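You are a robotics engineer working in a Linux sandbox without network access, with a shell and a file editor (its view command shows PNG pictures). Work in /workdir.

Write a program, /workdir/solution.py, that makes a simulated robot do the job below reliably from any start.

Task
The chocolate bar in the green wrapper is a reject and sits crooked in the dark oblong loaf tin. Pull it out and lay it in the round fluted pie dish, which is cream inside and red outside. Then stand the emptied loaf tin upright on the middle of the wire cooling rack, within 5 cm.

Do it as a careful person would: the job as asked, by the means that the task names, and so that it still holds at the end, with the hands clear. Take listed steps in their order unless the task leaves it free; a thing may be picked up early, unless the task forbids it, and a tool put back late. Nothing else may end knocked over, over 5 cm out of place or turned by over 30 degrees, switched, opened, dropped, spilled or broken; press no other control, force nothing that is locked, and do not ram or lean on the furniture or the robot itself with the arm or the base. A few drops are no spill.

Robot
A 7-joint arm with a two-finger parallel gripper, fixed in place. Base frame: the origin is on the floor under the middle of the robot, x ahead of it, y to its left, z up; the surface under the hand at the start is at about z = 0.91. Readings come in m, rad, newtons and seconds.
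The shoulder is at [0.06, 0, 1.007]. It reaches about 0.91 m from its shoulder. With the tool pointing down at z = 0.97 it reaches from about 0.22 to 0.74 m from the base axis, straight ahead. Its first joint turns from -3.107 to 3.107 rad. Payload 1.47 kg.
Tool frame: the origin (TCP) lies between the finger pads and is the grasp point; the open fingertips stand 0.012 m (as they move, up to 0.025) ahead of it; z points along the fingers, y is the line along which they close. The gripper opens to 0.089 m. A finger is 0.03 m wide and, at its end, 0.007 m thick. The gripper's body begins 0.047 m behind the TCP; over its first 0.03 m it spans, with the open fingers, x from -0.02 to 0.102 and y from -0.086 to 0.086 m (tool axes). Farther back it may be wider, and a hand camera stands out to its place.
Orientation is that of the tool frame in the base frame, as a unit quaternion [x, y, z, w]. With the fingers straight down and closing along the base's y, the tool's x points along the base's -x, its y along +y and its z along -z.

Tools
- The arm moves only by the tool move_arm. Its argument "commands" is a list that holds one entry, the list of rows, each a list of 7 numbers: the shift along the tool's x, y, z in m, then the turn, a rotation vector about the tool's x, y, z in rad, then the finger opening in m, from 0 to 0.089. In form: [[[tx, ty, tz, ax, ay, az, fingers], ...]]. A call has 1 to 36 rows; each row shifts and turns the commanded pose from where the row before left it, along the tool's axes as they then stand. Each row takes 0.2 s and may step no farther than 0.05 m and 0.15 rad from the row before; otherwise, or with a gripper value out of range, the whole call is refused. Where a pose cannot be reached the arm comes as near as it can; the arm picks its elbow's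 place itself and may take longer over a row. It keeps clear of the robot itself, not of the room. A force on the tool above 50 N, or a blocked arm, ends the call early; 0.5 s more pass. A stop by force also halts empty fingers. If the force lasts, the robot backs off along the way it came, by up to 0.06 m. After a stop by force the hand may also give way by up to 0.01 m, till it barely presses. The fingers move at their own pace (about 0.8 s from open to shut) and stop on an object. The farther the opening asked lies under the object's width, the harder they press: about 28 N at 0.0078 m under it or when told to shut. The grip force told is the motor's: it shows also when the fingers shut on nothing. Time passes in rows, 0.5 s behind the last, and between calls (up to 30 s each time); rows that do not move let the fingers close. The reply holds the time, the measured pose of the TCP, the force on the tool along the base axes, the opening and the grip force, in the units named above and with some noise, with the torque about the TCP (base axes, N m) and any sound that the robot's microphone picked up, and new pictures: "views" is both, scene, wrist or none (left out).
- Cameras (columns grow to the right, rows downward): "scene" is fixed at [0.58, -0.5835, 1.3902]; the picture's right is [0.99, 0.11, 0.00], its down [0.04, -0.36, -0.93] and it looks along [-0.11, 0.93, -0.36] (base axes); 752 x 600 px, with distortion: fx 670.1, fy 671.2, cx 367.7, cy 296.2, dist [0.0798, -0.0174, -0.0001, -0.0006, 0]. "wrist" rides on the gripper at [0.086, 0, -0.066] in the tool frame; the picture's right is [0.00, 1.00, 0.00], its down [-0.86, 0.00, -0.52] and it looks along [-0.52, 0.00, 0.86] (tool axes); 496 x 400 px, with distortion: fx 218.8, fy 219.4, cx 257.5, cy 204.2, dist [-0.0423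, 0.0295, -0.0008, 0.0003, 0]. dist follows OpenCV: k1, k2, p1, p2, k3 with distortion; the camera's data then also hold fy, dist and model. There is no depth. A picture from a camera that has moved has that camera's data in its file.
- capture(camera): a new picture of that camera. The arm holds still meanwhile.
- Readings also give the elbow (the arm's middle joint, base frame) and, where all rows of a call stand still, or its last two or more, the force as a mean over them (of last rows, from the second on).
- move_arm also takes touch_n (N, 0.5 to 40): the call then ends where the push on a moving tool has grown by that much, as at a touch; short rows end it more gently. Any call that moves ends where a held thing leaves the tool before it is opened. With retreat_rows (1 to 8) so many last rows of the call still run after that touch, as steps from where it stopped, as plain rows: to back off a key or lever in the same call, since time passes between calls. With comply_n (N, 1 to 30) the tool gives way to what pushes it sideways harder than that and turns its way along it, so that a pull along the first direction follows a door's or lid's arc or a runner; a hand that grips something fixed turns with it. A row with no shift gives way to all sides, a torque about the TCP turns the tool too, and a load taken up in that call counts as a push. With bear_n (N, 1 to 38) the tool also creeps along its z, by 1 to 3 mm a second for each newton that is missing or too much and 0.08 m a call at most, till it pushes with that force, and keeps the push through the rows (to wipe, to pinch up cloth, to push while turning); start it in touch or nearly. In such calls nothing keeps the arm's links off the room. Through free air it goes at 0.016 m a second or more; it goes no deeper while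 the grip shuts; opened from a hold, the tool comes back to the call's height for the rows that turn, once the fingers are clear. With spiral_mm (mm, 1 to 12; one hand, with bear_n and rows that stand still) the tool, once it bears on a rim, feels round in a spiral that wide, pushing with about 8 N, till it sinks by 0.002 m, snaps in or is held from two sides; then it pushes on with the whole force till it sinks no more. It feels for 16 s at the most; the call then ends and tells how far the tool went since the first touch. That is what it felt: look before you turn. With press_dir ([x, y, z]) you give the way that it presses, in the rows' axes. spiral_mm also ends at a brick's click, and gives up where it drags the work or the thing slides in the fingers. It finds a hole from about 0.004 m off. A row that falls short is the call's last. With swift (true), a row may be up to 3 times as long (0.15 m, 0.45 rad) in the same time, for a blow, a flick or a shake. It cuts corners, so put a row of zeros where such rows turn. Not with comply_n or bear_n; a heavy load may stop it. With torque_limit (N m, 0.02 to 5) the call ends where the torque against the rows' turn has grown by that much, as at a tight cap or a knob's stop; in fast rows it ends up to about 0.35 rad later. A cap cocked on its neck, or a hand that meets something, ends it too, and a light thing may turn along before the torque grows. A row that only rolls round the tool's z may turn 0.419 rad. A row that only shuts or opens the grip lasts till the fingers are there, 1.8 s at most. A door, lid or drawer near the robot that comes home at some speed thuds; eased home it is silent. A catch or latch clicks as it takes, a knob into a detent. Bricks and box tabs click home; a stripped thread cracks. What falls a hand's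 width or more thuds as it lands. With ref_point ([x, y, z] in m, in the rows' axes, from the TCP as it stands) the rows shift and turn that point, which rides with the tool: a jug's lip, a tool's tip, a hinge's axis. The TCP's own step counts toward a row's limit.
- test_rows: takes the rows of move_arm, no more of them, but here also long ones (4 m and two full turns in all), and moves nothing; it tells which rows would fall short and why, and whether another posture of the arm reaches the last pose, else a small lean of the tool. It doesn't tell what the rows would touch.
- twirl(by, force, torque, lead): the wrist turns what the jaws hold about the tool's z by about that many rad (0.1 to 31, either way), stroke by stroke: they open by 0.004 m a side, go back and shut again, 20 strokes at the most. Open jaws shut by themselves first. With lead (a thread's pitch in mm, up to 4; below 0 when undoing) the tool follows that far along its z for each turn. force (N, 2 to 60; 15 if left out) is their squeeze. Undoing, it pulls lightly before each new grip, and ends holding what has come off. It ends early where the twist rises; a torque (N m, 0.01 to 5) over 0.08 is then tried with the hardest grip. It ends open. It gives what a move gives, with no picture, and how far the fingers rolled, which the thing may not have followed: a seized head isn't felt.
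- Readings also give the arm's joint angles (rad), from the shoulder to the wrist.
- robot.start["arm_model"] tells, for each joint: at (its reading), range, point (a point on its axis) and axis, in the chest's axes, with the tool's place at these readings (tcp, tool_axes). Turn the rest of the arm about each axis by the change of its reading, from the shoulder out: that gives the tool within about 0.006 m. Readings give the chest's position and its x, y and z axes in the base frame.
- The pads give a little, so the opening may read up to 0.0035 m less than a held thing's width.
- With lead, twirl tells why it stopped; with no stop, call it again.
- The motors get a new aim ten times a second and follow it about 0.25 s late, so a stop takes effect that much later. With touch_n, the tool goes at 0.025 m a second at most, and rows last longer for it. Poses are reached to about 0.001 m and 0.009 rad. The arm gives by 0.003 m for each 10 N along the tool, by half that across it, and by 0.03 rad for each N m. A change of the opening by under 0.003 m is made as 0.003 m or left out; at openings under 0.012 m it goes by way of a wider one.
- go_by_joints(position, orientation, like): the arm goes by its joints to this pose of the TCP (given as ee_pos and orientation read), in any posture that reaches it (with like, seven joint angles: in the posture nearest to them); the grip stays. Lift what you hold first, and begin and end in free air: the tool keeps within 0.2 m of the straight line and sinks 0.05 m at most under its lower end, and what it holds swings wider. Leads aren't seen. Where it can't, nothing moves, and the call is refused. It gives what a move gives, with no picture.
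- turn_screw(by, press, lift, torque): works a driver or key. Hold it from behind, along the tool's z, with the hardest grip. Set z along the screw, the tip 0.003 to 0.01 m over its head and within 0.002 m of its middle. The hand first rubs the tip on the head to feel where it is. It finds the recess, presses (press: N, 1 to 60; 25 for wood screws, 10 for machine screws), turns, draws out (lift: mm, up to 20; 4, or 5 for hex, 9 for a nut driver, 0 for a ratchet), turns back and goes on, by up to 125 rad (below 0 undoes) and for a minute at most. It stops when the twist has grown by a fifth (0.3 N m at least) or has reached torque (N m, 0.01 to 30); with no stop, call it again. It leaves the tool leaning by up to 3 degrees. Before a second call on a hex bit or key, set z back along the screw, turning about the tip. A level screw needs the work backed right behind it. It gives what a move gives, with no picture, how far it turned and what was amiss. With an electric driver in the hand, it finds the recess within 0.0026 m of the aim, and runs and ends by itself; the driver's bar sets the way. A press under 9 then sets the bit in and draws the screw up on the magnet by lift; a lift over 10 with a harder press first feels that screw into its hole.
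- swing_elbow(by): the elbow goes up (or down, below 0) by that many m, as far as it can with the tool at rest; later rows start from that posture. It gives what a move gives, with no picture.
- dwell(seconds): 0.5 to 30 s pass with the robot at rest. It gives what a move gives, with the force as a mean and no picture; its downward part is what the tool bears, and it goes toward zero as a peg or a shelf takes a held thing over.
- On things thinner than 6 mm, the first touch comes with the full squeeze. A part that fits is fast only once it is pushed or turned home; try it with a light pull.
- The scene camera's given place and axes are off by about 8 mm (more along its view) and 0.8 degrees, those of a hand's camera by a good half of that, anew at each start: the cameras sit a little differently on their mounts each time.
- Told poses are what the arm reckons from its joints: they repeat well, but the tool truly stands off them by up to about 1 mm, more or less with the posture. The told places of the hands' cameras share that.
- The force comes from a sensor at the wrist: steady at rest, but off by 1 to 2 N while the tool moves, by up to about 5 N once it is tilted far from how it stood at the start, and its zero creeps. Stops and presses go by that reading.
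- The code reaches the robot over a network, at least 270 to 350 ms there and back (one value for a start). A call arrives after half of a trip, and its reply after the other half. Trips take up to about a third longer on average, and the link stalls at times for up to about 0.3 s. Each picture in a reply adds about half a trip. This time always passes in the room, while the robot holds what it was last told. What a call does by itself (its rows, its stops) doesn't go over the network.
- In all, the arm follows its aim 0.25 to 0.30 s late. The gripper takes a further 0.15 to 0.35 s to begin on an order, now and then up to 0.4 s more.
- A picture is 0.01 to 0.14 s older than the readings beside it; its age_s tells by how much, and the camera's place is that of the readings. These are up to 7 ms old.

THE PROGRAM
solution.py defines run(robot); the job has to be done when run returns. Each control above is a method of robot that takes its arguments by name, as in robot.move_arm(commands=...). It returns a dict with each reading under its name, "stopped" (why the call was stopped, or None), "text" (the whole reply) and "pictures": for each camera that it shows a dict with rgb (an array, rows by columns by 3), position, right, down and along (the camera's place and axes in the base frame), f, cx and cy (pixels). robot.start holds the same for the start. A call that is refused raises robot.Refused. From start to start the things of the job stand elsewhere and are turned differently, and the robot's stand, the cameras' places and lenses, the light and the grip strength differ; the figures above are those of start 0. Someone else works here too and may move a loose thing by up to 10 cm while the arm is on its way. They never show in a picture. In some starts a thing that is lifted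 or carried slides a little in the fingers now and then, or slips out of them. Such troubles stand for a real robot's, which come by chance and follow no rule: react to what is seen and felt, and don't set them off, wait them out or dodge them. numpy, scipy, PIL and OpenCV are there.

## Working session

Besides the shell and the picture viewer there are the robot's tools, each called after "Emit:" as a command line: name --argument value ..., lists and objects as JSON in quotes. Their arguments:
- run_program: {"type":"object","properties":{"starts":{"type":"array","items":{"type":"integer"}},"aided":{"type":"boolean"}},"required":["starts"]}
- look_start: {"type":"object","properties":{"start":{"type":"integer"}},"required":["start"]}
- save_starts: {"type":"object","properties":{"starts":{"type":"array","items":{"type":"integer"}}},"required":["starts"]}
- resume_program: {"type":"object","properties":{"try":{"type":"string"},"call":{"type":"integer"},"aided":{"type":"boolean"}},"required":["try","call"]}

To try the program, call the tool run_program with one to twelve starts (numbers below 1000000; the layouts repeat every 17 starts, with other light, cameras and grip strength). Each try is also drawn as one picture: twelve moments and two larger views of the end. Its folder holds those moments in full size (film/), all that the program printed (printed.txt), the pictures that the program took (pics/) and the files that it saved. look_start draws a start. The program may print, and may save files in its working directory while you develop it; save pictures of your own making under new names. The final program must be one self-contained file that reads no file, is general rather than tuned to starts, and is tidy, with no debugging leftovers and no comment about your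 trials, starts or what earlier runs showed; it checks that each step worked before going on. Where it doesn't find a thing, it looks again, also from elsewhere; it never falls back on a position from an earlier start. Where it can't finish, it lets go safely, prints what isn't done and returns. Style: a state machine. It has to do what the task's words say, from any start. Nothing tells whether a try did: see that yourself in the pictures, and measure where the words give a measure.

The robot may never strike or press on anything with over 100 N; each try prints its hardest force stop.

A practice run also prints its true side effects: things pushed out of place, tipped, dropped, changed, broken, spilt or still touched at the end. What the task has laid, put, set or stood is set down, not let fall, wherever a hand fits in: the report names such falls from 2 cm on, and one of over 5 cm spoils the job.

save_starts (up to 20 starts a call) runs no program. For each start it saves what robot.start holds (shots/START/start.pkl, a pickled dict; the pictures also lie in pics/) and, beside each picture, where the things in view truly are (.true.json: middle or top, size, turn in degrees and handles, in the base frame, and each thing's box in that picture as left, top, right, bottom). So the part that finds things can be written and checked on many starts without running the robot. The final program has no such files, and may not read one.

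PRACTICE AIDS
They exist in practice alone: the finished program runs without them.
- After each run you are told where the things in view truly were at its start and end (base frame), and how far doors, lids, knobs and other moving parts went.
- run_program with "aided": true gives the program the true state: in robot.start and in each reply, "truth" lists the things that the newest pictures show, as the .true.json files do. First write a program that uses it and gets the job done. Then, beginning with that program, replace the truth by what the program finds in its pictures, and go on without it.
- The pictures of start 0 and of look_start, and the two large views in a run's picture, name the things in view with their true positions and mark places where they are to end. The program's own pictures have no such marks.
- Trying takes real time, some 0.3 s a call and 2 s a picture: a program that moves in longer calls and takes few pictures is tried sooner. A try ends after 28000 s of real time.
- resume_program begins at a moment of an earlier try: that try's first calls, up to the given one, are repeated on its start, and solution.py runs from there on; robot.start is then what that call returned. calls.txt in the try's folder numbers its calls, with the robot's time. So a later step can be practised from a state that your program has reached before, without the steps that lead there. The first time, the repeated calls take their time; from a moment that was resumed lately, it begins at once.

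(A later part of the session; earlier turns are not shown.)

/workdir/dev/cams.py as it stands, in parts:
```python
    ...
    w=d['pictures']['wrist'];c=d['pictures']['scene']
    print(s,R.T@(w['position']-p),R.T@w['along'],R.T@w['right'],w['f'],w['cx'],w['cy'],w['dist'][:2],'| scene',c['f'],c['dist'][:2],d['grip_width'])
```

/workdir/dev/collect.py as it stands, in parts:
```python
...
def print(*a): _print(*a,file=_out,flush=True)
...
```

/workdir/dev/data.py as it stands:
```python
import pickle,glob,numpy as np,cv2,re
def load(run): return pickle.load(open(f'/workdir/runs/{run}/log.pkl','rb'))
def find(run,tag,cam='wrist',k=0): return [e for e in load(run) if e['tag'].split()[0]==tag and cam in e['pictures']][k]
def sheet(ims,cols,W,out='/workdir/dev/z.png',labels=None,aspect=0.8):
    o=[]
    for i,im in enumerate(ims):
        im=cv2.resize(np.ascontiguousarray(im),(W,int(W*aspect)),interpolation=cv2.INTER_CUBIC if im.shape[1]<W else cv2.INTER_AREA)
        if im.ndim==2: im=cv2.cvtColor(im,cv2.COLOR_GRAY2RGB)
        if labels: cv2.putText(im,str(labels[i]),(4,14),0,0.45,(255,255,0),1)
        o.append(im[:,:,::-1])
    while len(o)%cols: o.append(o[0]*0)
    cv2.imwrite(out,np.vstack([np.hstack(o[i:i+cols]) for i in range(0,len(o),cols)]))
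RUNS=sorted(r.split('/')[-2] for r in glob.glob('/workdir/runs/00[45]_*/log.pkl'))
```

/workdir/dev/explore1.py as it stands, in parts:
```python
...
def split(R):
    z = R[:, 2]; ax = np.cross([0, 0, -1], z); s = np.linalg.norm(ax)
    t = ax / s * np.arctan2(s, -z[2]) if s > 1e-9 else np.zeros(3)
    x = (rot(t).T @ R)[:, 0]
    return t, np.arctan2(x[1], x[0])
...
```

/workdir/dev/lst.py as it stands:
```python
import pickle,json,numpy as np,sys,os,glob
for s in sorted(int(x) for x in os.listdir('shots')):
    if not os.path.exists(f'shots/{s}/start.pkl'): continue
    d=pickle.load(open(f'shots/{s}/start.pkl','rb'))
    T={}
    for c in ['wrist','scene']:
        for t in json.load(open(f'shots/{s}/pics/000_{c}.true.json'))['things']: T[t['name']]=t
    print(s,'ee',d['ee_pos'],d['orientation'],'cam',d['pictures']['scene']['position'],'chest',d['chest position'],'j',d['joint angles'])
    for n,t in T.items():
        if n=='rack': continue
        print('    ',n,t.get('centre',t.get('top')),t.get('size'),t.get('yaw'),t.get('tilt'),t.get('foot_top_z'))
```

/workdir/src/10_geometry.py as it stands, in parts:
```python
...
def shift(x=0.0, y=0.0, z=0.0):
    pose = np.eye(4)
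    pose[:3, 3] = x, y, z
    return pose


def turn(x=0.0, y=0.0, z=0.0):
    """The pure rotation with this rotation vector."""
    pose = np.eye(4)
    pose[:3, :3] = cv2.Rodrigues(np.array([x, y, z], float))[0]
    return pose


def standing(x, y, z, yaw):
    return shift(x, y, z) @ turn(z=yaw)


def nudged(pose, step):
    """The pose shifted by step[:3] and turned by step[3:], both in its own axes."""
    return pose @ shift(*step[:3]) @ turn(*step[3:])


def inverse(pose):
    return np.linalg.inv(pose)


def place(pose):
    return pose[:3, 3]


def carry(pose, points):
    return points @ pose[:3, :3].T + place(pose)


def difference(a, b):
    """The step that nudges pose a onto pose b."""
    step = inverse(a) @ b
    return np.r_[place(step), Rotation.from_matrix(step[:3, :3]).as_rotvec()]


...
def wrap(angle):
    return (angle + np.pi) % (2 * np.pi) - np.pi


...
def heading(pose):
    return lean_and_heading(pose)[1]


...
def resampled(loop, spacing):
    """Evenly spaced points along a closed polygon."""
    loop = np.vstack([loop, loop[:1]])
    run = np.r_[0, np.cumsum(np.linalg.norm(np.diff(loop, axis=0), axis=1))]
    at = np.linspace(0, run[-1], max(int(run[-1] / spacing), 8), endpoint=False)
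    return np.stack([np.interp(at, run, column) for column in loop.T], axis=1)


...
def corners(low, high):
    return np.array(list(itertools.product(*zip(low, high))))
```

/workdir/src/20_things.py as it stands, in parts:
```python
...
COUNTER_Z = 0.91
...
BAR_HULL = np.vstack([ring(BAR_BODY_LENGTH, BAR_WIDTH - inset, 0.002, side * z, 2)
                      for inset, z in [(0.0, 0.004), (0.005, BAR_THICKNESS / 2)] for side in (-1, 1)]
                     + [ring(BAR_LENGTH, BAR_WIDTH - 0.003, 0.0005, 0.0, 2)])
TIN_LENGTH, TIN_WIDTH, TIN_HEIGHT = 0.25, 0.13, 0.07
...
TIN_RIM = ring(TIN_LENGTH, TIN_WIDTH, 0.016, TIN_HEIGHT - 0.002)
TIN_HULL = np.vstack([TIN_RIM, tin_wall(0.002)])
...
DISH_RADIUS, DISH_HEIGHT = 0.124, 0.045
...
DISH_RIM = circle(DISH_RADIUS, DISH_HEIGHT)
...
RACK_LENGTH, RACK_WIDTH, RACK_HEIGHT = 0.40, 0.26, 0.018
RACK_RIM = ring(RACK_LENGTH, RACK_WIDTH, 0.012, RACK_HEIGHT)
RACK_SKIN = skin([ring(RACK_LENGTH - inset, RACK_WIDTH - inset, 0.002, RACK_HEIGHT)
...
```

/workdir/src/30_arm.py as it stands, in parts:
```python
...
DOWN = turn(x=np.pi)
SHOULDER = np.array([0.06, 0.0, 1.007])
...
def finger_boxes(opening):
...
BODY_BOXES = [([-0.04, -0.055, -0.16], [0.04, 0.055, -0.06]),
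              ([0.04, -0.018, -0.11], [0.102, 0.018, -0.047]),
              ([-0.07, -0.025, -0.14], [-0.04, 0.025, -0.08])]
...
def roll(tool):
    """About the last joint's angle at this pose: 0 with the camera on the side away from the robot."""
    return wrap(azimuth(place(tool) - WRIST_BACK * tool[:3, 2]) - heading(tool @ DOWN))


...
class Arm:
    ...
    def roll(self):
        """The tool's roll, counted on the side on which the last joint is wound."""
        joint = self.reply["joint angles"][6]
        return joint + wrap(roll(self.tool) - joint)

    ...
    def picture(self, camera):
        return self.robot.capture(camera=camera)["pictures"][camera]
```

```bash
cd /workdir; python3 dev/lst.py | grep -A3 -E "^(35|52|69|86|103) " | cut -c1-190 | grep -v "pie dish"; grep -E " t [0-9]" runs/005_start18/out.txt | head -5 | cut -c1-100; for s in 19 20 21 24 25 27 28 29 30 32 33; do grep -E " t [0-9]" runs/005_start$s/out.txt | python3 -c "
import sys,re,numpy as np
J=np.array([eval(re.search(r'j (\[.*?\])',l).group(1)) for l in sys.stdin]);print($s,'min',J.min(0).round(1),'max',J.max(0).round(1))"; done
```

```text
35 ee [0.3834, 0.0776, 1.2266] [0.0, 1.0, 0.001, 0.001] cam [0.7376 1.0603 1.2959] chest [0.0, -0.0001, 1.0069] j [1.182, -0.466, -0.599, 1.611, -0.272, 1.909, -2.601]
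     chocolate bar [0.591, 0.525, 0.919] [0.165, 0.076, 0.013] -137.0 0 [0.912, 0.925]
     loaf tin [0.37, 0.056, 0.945] [0.25, 0.13, 0.07] -97.0 0 [0.91, 0.98]
52 ee [0.4307, -0.1688, 1.2089] [0.0, 1.0, 0.0, -0.001] cam [0.6881 1.0196 1.4736] chest [-0.0001, -0.0001, 1.007] j [-0.85, -0.138, 0.368, 1.475, 0.051, 1.796, 2.669]
     chocolate bar [0.591, 0.525, 0.919] [0.165, 0.076, 0.013] -137.0 0 [0.912, 0.925]
     loaf tin [0.37, 0.056, 0.945] [0.25, 0.13, 0.07] -97.0 0 [0.91, 0.98]
--
69 ee [0.3655, -0.0477, 1.2112] [0.001, 1.0, 0.0, 0.0] cam [0.1882 1.0057 1.5018] chest [0.0001, -0.0001, 1.007] j [-1.489, -0.738, 0.668, 1.71, 0.476, 2.005, 2.396]
     chocolate bar [0.591, 0.525, 0.919] [0.165, 0.076, 0.013] -137.0 0 [0.912, 0.925]
     loaf tin [0.37, 0.056, 0.945] [0.25, 0.13, 0.07] -97.0 0 [0.91, 0.98]
--
86 ee [0.305, 0.0979, 1.1585] [0.0, 1.0, 0.0, 0.0] cam [-0.2765  0.7308  1.4961] chest [-0.0001, -0.0001, 1.007] j [1.155, -0.761, -0.41, 2.042, -0.288, 1.81, -2.361]
     chocolate bar [0.591, 0.525, 0.919] [0.165, 0.076, 0.013] -137.0 0 [0.912, 0.925]
     loaf tin [0.37, 0.056, 0.945] [0.25, 0.13, 0.07] -97.0 0 [0.91, 0.98]
--
103 ee [0.3792, 0.0972, 1.2074] [0.0, 1.0, 0.001, 0.0] cam [-0.3746  1.1458  1.4799] chest [-0.0001, -0.0001, 1.0069] j [1.414, -0.565, -0.674, 1.686, -0.36, 1.894, -2.44]
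     chocolate bar [0.591, 0.525, 0.919] [0.165, 0.076, 0.013] -137.0 0 [0.912, 0.925]
     loaf tin [0.373, 0.057, 0.945] [0.25, 0.13, 0.07] -96.0 0 [0.91, 0.98]
tinA t 4.2 j [-0.162, -0.356, 0.529, 1.717, -0.077, 1.838, 1.934] roll 2.16 F [-0.2, -0.4, 0.0] w 0.
tinB t 9.1 j [0.332, -0.948, 0.019, 2.36, -0.103, 1.484, 0.463] roll 0.50 F [0.4, 0.0, 0.1] w 0.0887
tinC t 14.1 j [0.866, -0.867, -0.628, 2.124, -0.243, 1.618, -1.019] roll -1.62 F [-0.1, 0.0, -0.1] w
dish t 18.1 j [2.393, -0.48, -1.869, 1.161, -0.213, 1.496, -1.478] roll -1.79 F [-0.1, 0.0, 0.3] w 0
bar t 22.5 j [3.058, -0.78, -1.89, 1.112, -0.543, 1.278, -1.091] roll -1.44 F [-0.1, 0.3, 0.4] w 0.0
19 min [ 0.9 -0.1 -0.6  0.8 -1.   0.6 -1.8] max [2.1 0.7 0.2 2.2 0.4 1.8 2. ]
20 min [ 0.1 -0.4 -0.3  1.  -0.6  0.8 -2. ] max [1.2 0.4 0.6 2.2 0.4 2.  2.4]
21 min [-0.1 -0.6 -0.3  1.1 -0.7  1.1 -2. ] max [1.  0.6 0.9 2.1 0.4 1.9 2.4]
24 min [ 0.7 -0.5 -0.3  0.8 -0.6  0.8 -2. ] max [1.5 0.7 0.5 2.3 0.4 2.  2.4]
25 min [-0.6 -0.6 -0.6  1.2 -0.6  1.1 -2. ] max [0.3 0.2 0.8 2.2 0.4 2.  2.3]
27 min [ 0.3 -0.9 -0.7  1.1 -0.7  0.7 -2.4] max [1.3 0.5 0.9 2.8 0.4 1.8 1.9]
28 min [ 0.1 -0.5 -0.3  1.1 -0.6  1.2 -2. ] max [1.1 0.6 0.7 2.1 0.4 1.9 2.3]
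29 min [ 0.3 -0.6 -0.5  1.  -0.4  0.8 -2.4] max [1.3 0.5 0.4 2.2 0.6 2.  1.8]
30 min [ 0.2 -0.2 -0.3  1.  -0.4  0.9 -2.1] max [1.4 0.6 0.4 1.8 0.4 1.8 1.7]
32 min [ 0.1 -0.2 -0.1  0.8 -0.7  1.1 -2.1] max [1.3 0.6 0.7 1.9 0.3 2.  2.3]
33 min [ 0.3 -0.5 -0.7  0.9 -0.4  0.9 -2.1] max [1.2 0.7 0.3 2.1 0.7 2.  2. ]
```

```bash
cd /workdir/dev; cat > feat.py <<'E'
from data import *
L=[('005_start21','rack','wrist'),('005_start28','rack','wrist'),('005_start24','start','scene'),('005_start18','start','scene')]
ims=[]
for r,t,c in L:
    rgb=find(r,t,c)['pictures'][c]['rgb']; f=cv2.GaussianBlur(rgb.astype(np.float32),(0,0),0.6)
    l=np.log(f+8); u=l[...,2]-l[...,0]
    k=cv2.getStructuringElement(cv2.MORPH_ELLIPSE,(5,5))
    th=cv2.morphologyEx(u,cv2.MORPH_BLACKHAT,k)
    tr=cv2.morphologyEx(l[...,0],cv2.MORPH_TOPHAT,k)
    g=lambda a,lo,hi:np.clip((a-lo)/(hi-lo)*255,0,255).astype(np.uint8)
    ims+=[rgb,g(u,-0.2,1.0),g(th,0,0.4),g(tr,0,0.6)]
sheet(ims,4,420)
E
python3 feat.py
```

```text
(no output)
```

View /workdir/dev/z.png

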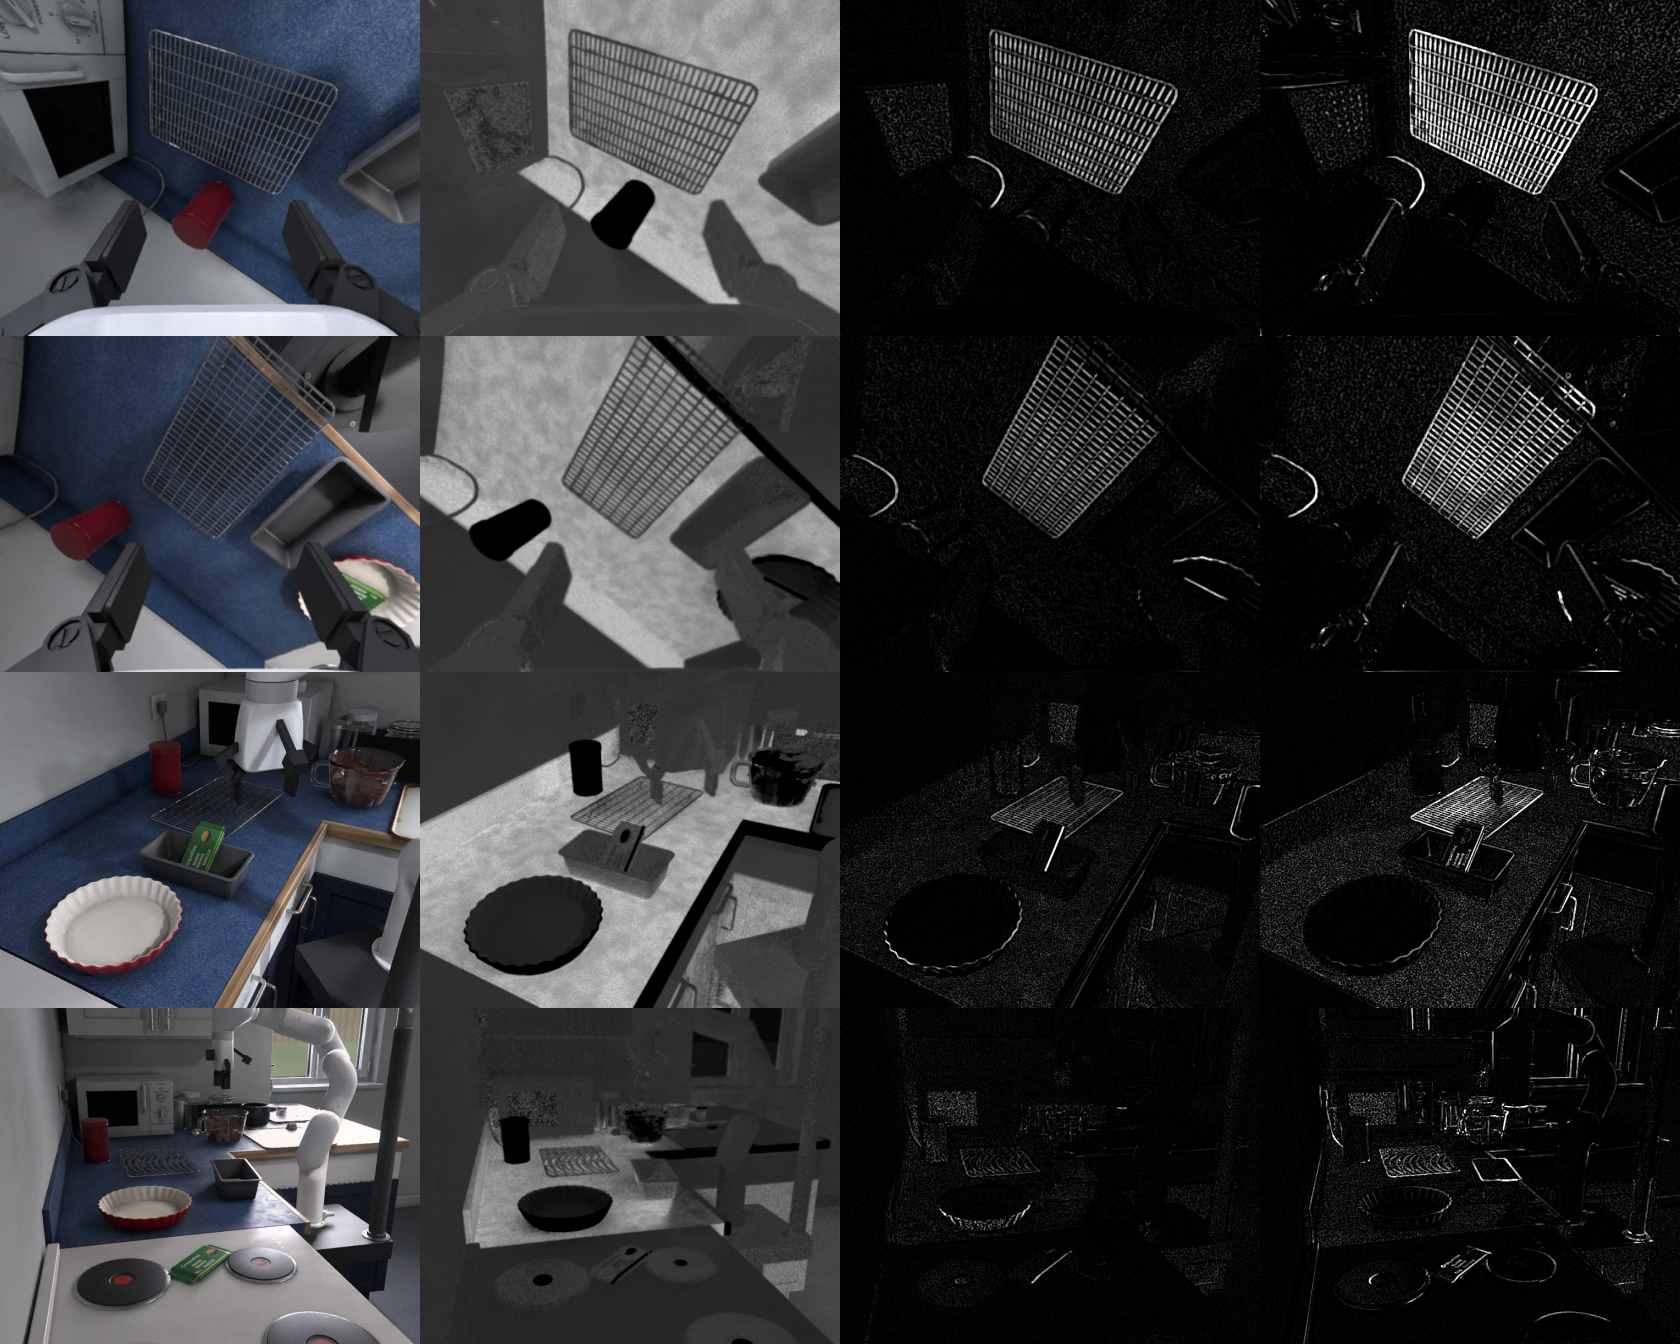

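```bash
cd /workdir; cat > src/40_sight.py <<'E'
# ---------------------------------------------------------------------------------------------
# Seeing
# ---------------------------------------------------------------------------------------------

MOUNT_ERROR = np.array([0.005, 0.005, 0.008, 0.009, 0.009, 0.009])
UPRIGHT = np.array([1.0, 1.0, 0.0, 0.0, 0.0, 1.0])      # how freely a fit may shift and turn a thing
LOOSE = np.array([1.0, 1.0, 1.0, 1.0, 1.0, 1.0])
MAP_RANGE, MAP_CELL = 1.0, 0.005


def disc(diameter):
    diameter = int(diameter) | 1
    return cv2.getStructuringElement(cv2.MORPH_ELLIPSE, (diameter, diameter))


def sample(image, pixels):
    """The image's values at these pixels (an array of x, y pairs); 0 outside it."""
    pixels = np.clip(pixels, -1e4, 1e4).astype(np.float32)
    grid = pixels.reshape(len(pixels), -1, 2)
    return cv2.remap(image.astype(np.float32), grid, None, cv2.INTER_LINEAR).reshape(pixels.shape[:-1])


def sides(polygon):
    """Outward normals and offsets of the sides of a convex polygon from cv2.convexHull."""
    edges = np.roll(polygon, -1, axis=0) - polygon
    normals = np.c_[edges[:, 1], -edges[:, 0]] / np.maximum(np.hypot(*edges.T), 1e-9)[:, None]
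    return normals, (normals * polygon).sum(axis=1)


def beyond(polygon, pixels):
    """How far each pixel lies outside the convex polygon; below 0 inside."""
    normals, offsets = sides(polygon)
    return (pixels @ normals.T - offsets).max(axis=1)


class View:
    """An undistorted picture with its colour measures and its camera's pose.

    `mount` is the correction of the camera's told pose, shared by all views of that camera.
    """

    def __init__(self, picture, mount):
        self.mount = mount
        self.told = shift(*picture["position"])
        self.told[:3, :3] = np.c_[picture["right"], picture["down"], picture["along"]]
        self.focal = np.array([picture["f"], picture.get("fy", picture["f"])])
        self.centre = np.array([picture["cx"], picture["cy"]])
        lens = np.array([[self.focal[0], 0, self.centre[0]], [0, self.focal[1], self.centre[1]], [0, 0, 1]])
        rgb = np.asarray(picture["rgb"], np.float32)
        grid, _ = cv2.initUndistortRectifyMap(lens, np.asarray(picture.get("dist", np.zeros(5)), float), None,
                                              lens, rgb.shape[1::-1], cv2.CV_32FC2)
        self.free = np.all((grid > 2) & (grid < np.array(rgb.shape[1::-1]) - 3), axis=2)
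        rgb = cv2.remap(cv2.GaussianBlur(rgb, (0, 0), 0.6), grid, None, cv2.INTER_LINEAR,
                        borderMode=cv2.BORDER_REPLICATE)
        red, green, blue = np.moveaxis(np.log(rgb + 8), 2, 0)
        self.light = green
        self.blueness = blue - red
        self.redness = red - green
        self.greenness = np.minimum(green - blue, green - red + 0.35)

    @property
    def pose(self):
        return nudged(self.told, self.mount)

    def project(self, points):
        local = carry(inverse(self.pose), points)
        return local[:, :2] / np.maximum(local[:, 2:], 0.01) * self.focal + self.centre

    def ray(self, pixel):
        direction = self.pose[:3, :3] @ np.r_[(pixel - self.centre) / self.focal, 1]
        return direction / np.linalg.norm(direction)

    def outline(self, points):
        pixels = self.project(points)
        return pixels[cv2.convexHull(pixels.astype(np.float32), returnPoints=False)[:, 0]]

    def silhouette(self, points, margin=0):
        """A mask of the points' convex hull, grown (or shrunk) by a margin in pixels."""
        mask = np.zeros(self.free.shape, np.uint8)
        cv2.fillConvexPoly(mask, np.round(self.outline(points)).astype(np.int32), 1)
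        return (cv2.dilate if margin > 0 else cv2.erode)(mask, disc(2 * abs(margin))) > 0

    def hide(self, points, margin):
        self.free &= ~self.silhouette(points, margin)

    def hide_hand(self, tool, opening):
        for low, high in finger_boxes(opening) + BODY_BOXES[:1]:
            points = carry(tool, corners(low, high))
            self.hide(points, 10)

    def counter_mask(self):
        return cv2.blur(self.blueness, (3, 3)) > 0.45

    def counter_light(self):
        counter = self.counter_mask() & self.free
        return np.percentile(self.light[counter if counter.sum() > 500 else self.free], 60)

    def bar_mask(self):
        """The green wrapper: the largest cluster of green that lies at working height within reach."""
        greenish = (self.greenness > 0.25) & self.free
        green = cv2.morphologyEx((greenish & (self.redness < -0.3)).astype(np.uint8), cv2.MORPH_OPEN, disc(3))
        count, labels = cv2.connectedComponents(cv2.dilate(green, disc(25)))
        clusters = [(labels == label) & (green > 0) for label in range(1, count)]
        for cluster in sorted(clusters, key=np.sum, reverse=True):
            spot = self.spot(np.argwhere(cluster).mean(axis=0)[::-1], COUNTER_Z + 0.04)
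            if cluster.sum() >= 60 and spot is not None and np.hypot(*spot[:2]) < MAP_RANGE:
                _, parts = cv2.connectedComponents(greenish.astype(np.uint8))
                near = cv2.dilate(cluster.astype(np.uint8), disc(15)) > 0
                return np.isin(parts, np.unique(parts[cluster])) & near
        return None

    def spot(self, pixel, z):
        """Where the pixel's ray meets this level, or None."""
        origin, direction = place(self.pose), self.ray(pixel)
        return origin + direction * (z - origin[2]) / direction[2] if direction[2] < -0.05 else None

    def from_above(self, image, z):
        """The image laid on this level: a map with rows along y and columns along x, 0 where unseen."""
        axis = np.arange(-MAP_RANGE, MAP_RANGE + MAP_CELL / 2, MAP_CELL)
        points = np.stack([*np.meshgrid(axis, axis), np.full((len(axis),) * 2, z)], axis=-1).reshape(-1, 3)
        ahead = carry(inverse(self.pose), points)[:, 2] > 0.02
        pixels = np.where(ahead[:, None], self.project(points), -10)
        return sample(image * self.free, pixels.reshape(len(axis), -1, 2))


# Coarse search: evidence for a thing is laid on the level of its rim, and its footprint is slid over it.

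def footprint(rim, yaw, margin=0.0):
    """A filter that averages over the rim's area, turned by yaw and grown by a margin."""
    half = int((np.hypot(*rim[:, :2].T).max() + abs(margin)) / MAP_CELL) + 2
    axis = np.arange(-half, half + 1) * MAP_CELL
    cells = np.stack(np.meshgrid(axis, axis), axis=-1)
    depth = margin - beyond(carry(turn(z=yaw), rim)[:, :2], cells.reshape(-1, 2))
    return np.clip(depth / MAP_CELL + 0.5, 0, 1).reshape(cells.shape[:2]).astype(np.float32)


def slide(inner, outer, rim, yaws, near, within):
    """(score, x, y, yaw) where the inner map within the rim and the outer map around it sum highest."""
    axis = np.arange(len(inner)) * MAP_CELL - MAP_RANGE
    x, y = np.meshgrid(axis, axis)
    penalty = np.where(np.hypot(x - SHOULDER[0], y) < 0.92, 0.0, np.inf)
    if near is not None:
        distance = np.hypot(x - near[0, 3], y - near[1, 3])
        penalty += np.where(distance < within, 0.1 * distance, np.inf)
    best = (-np.inf, 0.0, 0.0, 0.0)
    for yaw in yaws:
        area = footprint(rim, yaw)
        score = cv2.filter2D(inner, -1, area / area.sum(), borderType=cv2.BORDER_CONSTANT)
        if outer is not None:
            band = footprint(rim, yaw, 0.025)
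            band -= np.pad(area, (len(band) - len(area)) // 2)
            score = np.minimum(score, 1.5 * cv2.filter2D(outer, -1, band / band.sum(), borderType=cv2.BORDER_CONSTANT))
            score += 0.5 * cv2.filter2D(outer, -1, band / band.sum(), borderType=cv2.BORDER_CONSTANT)
        score = score - penalty
        cell = np.unravel_index(np.argmax(score), score.shape)
        best = max(best, (float(score[cell]), x[cell], y[cell], yaw))
    return best


def spot_tin(view, near=None, within=0.2, foot=COUNTER_Z):
    """(score, rough pose) of the dark grey oblong with the blue counter around it."""
    counter = view.counter_mask()
    dark = view.light < view.counter_light() + 0.9
    grey = ~counter & dark & (view.redness < 0.15)
    wires = wire_evidence(view) > 0
    inner = np.where(wires, -0.5, np.where(grey | (view.greenness > 0.25), 1.0, np.where(counter, -1.0, -0.3)))
    outer = np.where(counter | wires, 1.0, np.where(grey, -0.3, 0.3))
    level = foot + TIN_HEIGHT
    score, x, y, yaw = slide(view.from_above(inner, level), view.from_above(outer, level), TIN_RIM,
                             np.radians(np.arange(0, 180, 6)), near, within)
    return score, standing(x, y, foot, yaw)


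def spot_dish(view, near=None, within=0.2):
    """(score, rough pose) of the pale round with red or the blue counter around it."""
    counter, red = view.counter_mask(), view.redness > 0.5
    pale = (view.light > view.counter_light() + 0.45) & (view.blueness < 0.25) & (view.redness < 0.2)
    green = view.greenness > 0.25
    inner = np.where(green, 0.4, np.where(pale, 1.0, -1.0))
    outer = np.where(green, 0.0, np.where(counter | red, 1.0, np.where(pale, -0.5, 0.2)))
    level = COUNTER_Z + DISH_HEIGHT
    score, x, y, _ = slide(view.from_above(inner, level), view.from_above(outer, level), DISH_RIM, [0.0], near, within)
    return score, standing(x, y, COUNTER_Z, 0.0)


def wire_evidence(view):
    """+1 among thin grey lines on the blue counter, -1 on the bare counter, 0 elsewhere."""
    height = max(place(view.pose)[2] - COUNTER_Z, 0.05)
    pitch = min(WIRE_PITCH * view.focal[0] / height, 2.8 / height)
    ground = cv2.morphologyEx(view.blueness, cv2.MORPH_CLOSE, disc(max(5, 0.7 * pitch)))
    blue = cv2.erode(ground, disc(3)) > 0.4
    wires = ((ground - view.blueness > 0.14) & blue).astype(np.uint8)
    among = cv2.morphologyEx(wires, cv2.MORPH_CLOSE, disc(1.3 * pitch))
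    among = cv2.morphologyEx(among, cv2.MORPH_OPEN, disc(pitch))
    return np.where(among > 0, 1.0, np.where(blue & (ground > 0.5), -1.0, 0.0))


def spot_rack(views, near=None, within=0.2):
    """(score, pose) of the rack; the score is the share of its top that shows wires."""
    level = COUNTER_Z + RACK_HEIGHT
    evidence = np.clip(sum(view.from_above(wire_evidence(view), level) for view in views), -1, 1)
    *_, yaw = slide(evidence, None, RACK_RIM, np.radians(np.arange(0, 180, 6)), near, within)
    score, x, y, yaw = slide(evidence, None, RACK_RIM, yaw + np.radians(np.arange(-4.5, 5, 1.5)), near, within)
    return score, standing(x, y, COUNTER_Z, yaw)


# Fine fits: a shape's outline is drawn onto edges in the pictures.

Fit = namedtuple("Fit", "pose support points")


def edges_near(view, outline, outside, reach, contrast):
    """(edge pixels, number of places searched): where the `outside` image rises across the outline."""
    normals, offsets = sides(outline)
    pixels = resampled(outline, 3.0)
    pixels = pixels[sample(view.free, pixels) > 0.99]
    if not len(pixels):
        return pixels, 0
    normals = normals[(pixels @ normals.T - offsets).argmax(axis=1)]
    steps = np.arange(-reach - 3, reach + 3.1, 0.5)
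    lines = pixels[:, None] + steps[:, None] * normals[:, None]
    tangents = normals[:, None, ::-1] * [-1, 1]
    profile = sum(sample(outside, lines + aside * tangents) for aside in (-1, 0, 1)) / 3
    seen = sample(view.free, lines) > 0.99
    rise = cv2.GaussianBlur(profile, (9, 1), 1.5)
    rise = np.where(seen[:, 6:] & seen[:, :-6], rise[:, 6:] - rise[:, :-6], 0)
    steps = steps[3:-3]
    peak = np.argmax((rise * (1 - 0.4 * np.abs(steps) / reach))[:, 1:-1], axis=1) + 1
    before, top, after = (rise[np.arange(len(peak)), peak + k] for k in (-1, 0, 1))
    fine = np.clip(0.5 * (after - before) / np.maximum(2 * top - before - after, 1e-6), -1, 1)
    found = pixels + (steps[peak] + 0.5 * fine)[:, None] * normals
    return found[top > contrast], len(pixels)


def softened(misses, scale):
    """Residuals whose squares give a Cauchy loss."""
    return scale * np.sign(misses) * np.sqrt(np.log1p((misses / scale) ** 2))


def settle(shape, pose, freedom, views, pixels, scale, mount=None):
    """(pose, cost) that lays the shape's outline on each view's pixels.

    With `mount`, that camera correction is fitted too and is changed in place.
    """
    free = np.flatnonzero(freedom)

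    def posed(values):
        step = np.zeros(6)
        step[free] = values[:len(free)]
        if mount is not None:
            mount[:] = values[len(free):]
        return nudged(pose, step)

    def residuals(values):
        points = carry(posed(values), shape)
        parts = [softened(beyond(view.outline(points), found), scale) for view, found in zip(views, pixels)]
        parts.append(values[:len(free)] / freedom[free])
        if mount is not None:
            parts.append(2 * mount / MOUNT_ERROR)
        return np.concatenate(parts)

    def slopes(values):
        base = residuals(values)
        return np.stack([(residuals(values + 2e-5 * unit) - base) / 2e-5 for unit in np.eye(len(values))], axis=1)

    first = np.r_[np.zeros(len(free)), [] if mount is None else mount]
    result = least_squares(residuals, first, slopes, x_scale="jac", max_nfev=30, ftol=1e-4)
    return posed(result.x), result.cost


def fit_edges(shape, pose, freedom, views, outside, contrast, mount=None, reaches=(12, 6, 3, 3)):
    """Fit the shape to the edges where `outside(view)` rises; support is the share of outline that agrees."""
    for reach in reaches:
        searches = [edges_near(view, view.outline(carry(pose, shape)), outside(view), reach, contrast) for view in views]
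        pixels = [found for found, _ in searches]
        if sum(map(len, pixels)) < 15:
            return Fit(pose, 0.0, 0)
        pose, _ = settle(shape, pose, freedom, views, pixels, reach / 3, mount)
    agreeing = [int((np.abs(beyond(view.outline(carry(pose, shape)), found)) < 1.5 + 0.3 / distance_to(view, pose)).sum())
                for view, found in zip(views, pixels)]
    support = min(count / max(searched, 1) for count, (_, searched) in zip(agreeing, searches))
    return Fit(pose, support, sum(agreeing))


def distance_to(view, pose):
    return np.linalg.norm(place(view.pose) - place(pose))


def fit_tin(pose, views, freedom=UPRIGHT, mount=None):
    return fit_edges(TIN_HULL, pose, freedom, views, lambda view: np.clip(view.blueness, 0, None), 0.1, mount)


def fit_dish(pose, views):
    return fit_edges(DISH_RIM, pose, UPRIGHT * [1, 1, 1, 1, 1, 0], views, lambda view: -view.light, 0.25)


def bar_boundary(view):
    """Pixels along the wrapper's convex outline, without those where something of ours cuts it off."""
    mask = view.bar_mask()
    if mask is None:
        return None
    hull = cv2.convexHull(np.argwhere(mask)[:, ::-1].astype(np.float32))[:, 0].astype(float)
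    pixels = resampled(hull, max(cv2.arcLength(hull.astype(np.float32), True) / 120, 1.0))
    pixels = pixels[sample(cv2.erode(view.free.astype(np.uint8), disc(7)), pixels) > 0.99]
    touching = sample(cv2.dilate(mask.astype(np.uint8), disc(9)), pixels) > 0.5 if len(pixels) else []
    return pixels[touching] if np.sum(touching) >= 20 else None


def fit_bar(views, guesses, freedom=LOOSE):
    """The best fit of the bar to the wrapper's outline in all views, begun from each guess."""
    pixels = [bar_boundary(view) for view in views]
    if any(found is None for found in pixels):
        return None
    tries = [settle(BAR_HULL, guess, freedom, views, pixels, 6.0) for guess in guesses]
    tries = [settle(BAR_HULL, pose, freedom, views, pixels, 1.5) for pose, _ in sorted(tries, key=lambda t: t[1])[:4]]
    pose, _ = min(tries, key=lambda attempt: attempt[1])
    agreeing = [np.abs(beyond(view.outline(carry(pose, BAR_HULL)), found)) < 1.0 + 0.35 / distance_to(view, pose)
                for view, found in zip(views, pixels)]
    if pose[2, 2] < 0:
        pose = pose @ DOWN
    return Fit(pose, min(np.mean(part) for part in agreeing), sum(map(np.sum, agreeing)))


def spot_bar(view):
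    """The bar's rough place as a pose, or None."""
    mask = view.bar_mask()
    return None if mask is None else shift(*view.spot(np.argwhere(mask).mean(axis=0)[::-1], COUNTER_Z + 0.04))


def bar_guesses(spot):
    """Ways in which the bar may lie at this spot: flat, leaning or on its edge."""
    return [spot @ turn(z=yaw) @ turn(y=slope) @ turn(x=bank) for yaw in np.radians([0, 45, 90, 135])
            for slope, bank in [(0, 0), (0.6, 0), (-0.6, 0), (0, 0.9), (0, -0.9)]]


E
sed -i 's/^RACK_RIM = /WIRE_PITCH = 0.0135\nRACK_RIM = /' src/20_things.py
cat > dev/lib.py <<'E'
import glob
from data import *
exec(''.join(open(f).read() for f in sorted(glob.glob('/workdir/src/[1-5]*.py'))))
np.set_printoptions(precision=4,suppress=True,linewidth=200)
def thing(T,n):
    t=T[n]
    if n=='chocolate bar': return standing(*t['centre'],np.radians(t['yaw']))@turn(y=-np.radians(t['tilt']))
    c=t.get('centre',t.get('top'))
    return standing(c[0],c[1],t['foot_top_z'][0] if n=='loaf tin' else 0.91,np.radians(t['yaw']))
def mk(e,mount,cam='wrist'):
    v=View(e['pictures'][cam],mount)
    if cam=='wrist': v.hide_hand(e['tool'],e['width'])
    p=e['pictures'][cam]
    v.rgb=cv2.undistort(p['rgb'],np.array([[p['f'],0,p['cx']],[0,p['fy'],p['cy']],[0,0,1]]),p['dist'])
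    return v
def draw(v,items,S=2):
    im=v.rgb.copy(); im[~v.free]=im[~v.free]//2+60
    im=cv2.resize(im,None,fx=S,fy=S,interpolation=cv2.INTER_CUBIC)
    for pts,col in items: cv2.polylines(im,[np.round((v.outline(pts)+.5)*S*8-4).astype(np.int32)],True,col,1,cv2.LINE_AA,3)
    return im
def tags(run):
    d={}
    for e in load(run):
        for c in e['pictures']: d.setdefault(e['tag'].split()[0]+('' if c=='wrist' else '_s'),e)
    return d
E
cat > dev/t1.py <<'E'
from lib import *
import time
ims=[]
for r in RUNS:
    D=tags(r); m=np.zeros(6); t0=time.time()
    V=[mk(D[t],m) for t in('tinA','tinB','tinC')]; T=D['tinA']['truth']; tin=thing(T,'loaf tin')
    sp=[spot_tin(v) for v in V]
    f=fit_tin(sp[0][1],V,mount=m); f=fit_tin(f.pose,V,mount=m)
    d=difference(tin,f.pose if abs(wrap(heading(tin)-heading(f.pose)))<1.6 else f.pose@turn(z=np.pi))
    bar=thing(T,'chocolate bar'); Vb=[mk(D['bar'],m),V[2]] if '18' not in r else [mk(D['bar'],m)]
    b=fit_bar(Vb,bar_guesses(spot_bar(Vb[0])))
    e=lambda p:difference(bar,p if p[:3,0]@bar[:3,0]>0 else p@turn(z=np.pi))
    b2=fit_bar(Vb+[mk(D['barhover'],m)],[b.pose])
    K=np.array([1e3]*3+[57.3]*3)
    print(r[9:],[round(s,2) for s,_ in sp],'mount',(m*K).round(1),'tin',(d*K).round(1)[[0,1,5]],round(f.support,2),'bar',(e(b.pose)*K).round(1),round(b.support,2),(e(b2.pose)*K).round(1),round(b2.support,2),round(time.time()-t0,1))
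    if len(ims)<4: ims+=[draw(V[1],[(carry(f.pose,TIN_HULL),(255,0,0)),(carry(b2.pose,BAR_HULL),(255,0,255))]),draw(mk(D['barhover'],m),[(carry(f.pose,TIN_HULL),(255,0,0)),(carry(b2.pose,BAR_HULL),(255,0,255))])]
sheet(ims,2,800)
E
cd dev; python3 t1.py
```

```text
0 [1.19, 0.9, 1.1] mount [ 2.5 -1.3 -7.7 -0.  -0.1 -0. ] tin [ 1.2  1.  -0.3] 0.73 bar [-0.8  0.8  1.7 -0.6 -1.1  0.2] 0.86 [-1.9  0.8 -1.3 -0.7 -0.1 -0.2] 0.72 6.0
2 [1.34, 1.24, 1.2] mount [ 5.6 -0.8  4.8 -0.2  0.   0. ] tin [-0.1 -0.1 -0.1] 0.88 bar [-1.9  0.8 -2.5  0.3 -1.4  0.1] 0.88 [-2.3  0.8 -3.1  0.  -1.3  0.2] 0.88 6.5
5 [1.27, 0.61, 0.89] mount [-3.4  2.  -1.7  0.2 -0.2 -0. ] tin [1.  0.3 0.4] 0.88 bar [-0.5  0.5  1.7  1.4  1.1  0.3] 0.88 [-1.6 -0.  -1.1  0.8  2.4  0.3] 0.87 5.6
18 [1.36, 1.33, 1.22] mount [ 3.7  5.7 -2.8 -0.1  0.3  0.1] tin [-0.2  0.5  0.1] 1.0 bar [-1.8  0.2 -8.5 -2.   1.3 -0.4] 0.94 [-1.7  0.4 -7.6 -2.3  0.6 -0.5] 0.94 4.7
19 [1.35, 1.31, 1.23] mount [ 3.9  0.8  6.2 -0.   0.3  0.1] tin [0.1 0.3 0.2] 0.88 bar [-2.1  1.1 -1.9  0.7 -1.1  0.2] 0.87 [-2.3  1.4 -2.2  0.4 -1.   0.3] 0.87 4.6
20 [1.22, 0.99, 1.07] mount [ 0.7 -3.1 -7.  -0.1  0.   0. ] tin [-0.4  0.1 -0.2] 0.88 bar [-0.5 -0.5 -1.5 -0.2 -1.4  0.1] 0.87 [-1.3 -0.4 -1.9 -0.2  0.  -0.2] 0.86 4.6
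21 [1.26, 0.77, 1.13] mount [ 2.4  4.4 -1.8 -0.   0.4  0.1] tin [-0.9 -0.2 -0.3] 0.88 bar [-1.2 -0.8 -3.1 -0.1  0.5 -0.3] 0.88 [-0.5 -1.  -2.6 -2.4  0.8 -0.4] 0.83 4.6
24 [1.24, 0.87, 0.94] mount [ 5.5 -1.2 -5.3 -0.3  0.4  0.1] tin [-0.3  0.1  0.7] 0.88 bar [-1.3 -0.2  1.2  0.7  1.5  0.9] 0.86 [-1.1 -0.5  0.8 -1.3  1.8  1. ] 0.83 4.7
25 [1.0, 0.44, 0.86] mount [-4.4  0.8  1.4 -0.1 -0.1 -0. ] tin [ 1.1 -0.6  0.4] 0.88 bar [-0.4  0.3 -1.4  1.2  1.4  0.4] 0.87 [-0.5 -0.1 -2.5 -0.3  1.7  0.5] 0.87 5.9
27 [0.88, 0.73, 0.54] mount [ -0.4   0.  -32.9  -0.7   0.2   0.1] tin [316.6 172.9   6.6] 0.0 bar [14.2  0.1 20.3 -1.9 -1.9  1.1] 0.9 [11.2 -0.2 14.5 -1.3  0.9  0.6] 0.65 4.6
28 [0.82, 0.55, 0.64] mount [-2.8  0.6  6.4 -0.3  0.1  0. ] tin [-0.6  0.1 -0.4] 0.67 bar [-2.1 -0.  -3.7  2.2  1.5 -0.6] 0.89 [-0.9 -0.4 -2.6  1.3  0.5 -0.7] 0.88 4.5
29 [0.82, 0.56, 0.7] mount [-2.9 -4.2 11.3  0.   0.1  0.1] tin [ 0.5  1.5 -0.7] 0.87 bar [ 0.   0.8  2.4 -1.3 -1.6  0.3] 0.87 [-0.9  1.  -0.4 -0.6 -0.6  0.1] 0.87 4.5
30 [1.35, 1.05, 1.12] mount [-1.8 -3.4 -3.   0.2 -0.3 -0.1] tin [-0.6  1.2  0.1] 0.88 bar [-2.6 -0.4 -1.6 -0.4  0.6  0.4] 0.88 [-2.3 -0.8 -1.1  0.1  0.4  0.5] 0.74 4.4
32 [1.13, 0.63, 0.8] mount [ 7.5  2.5 -4.9  0.2 -0.2 -0.1] tin [ 0.2  0.5 -0. ] 0.88 bar [ 0.2 -0.  -1.5 -0.7 -2.7 -0.2] 0.85 [-0.9  0.  -3.6 -0.8 -1.9 -0.3] 0.85 4.8
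33 [0.94, 0.63, 0.69] mount [-1.7  0.4 11.2 -0.1 -0.1 -0. ] tin [-0.3 -0.4 -0.1] 0.68 bar [ 1.  -0.   1.5  0.5 -0.9  0.5] 0.87 [-0.2 -0.2 -1.4  0.4 -0.   0.1] 0.86 4.8
```

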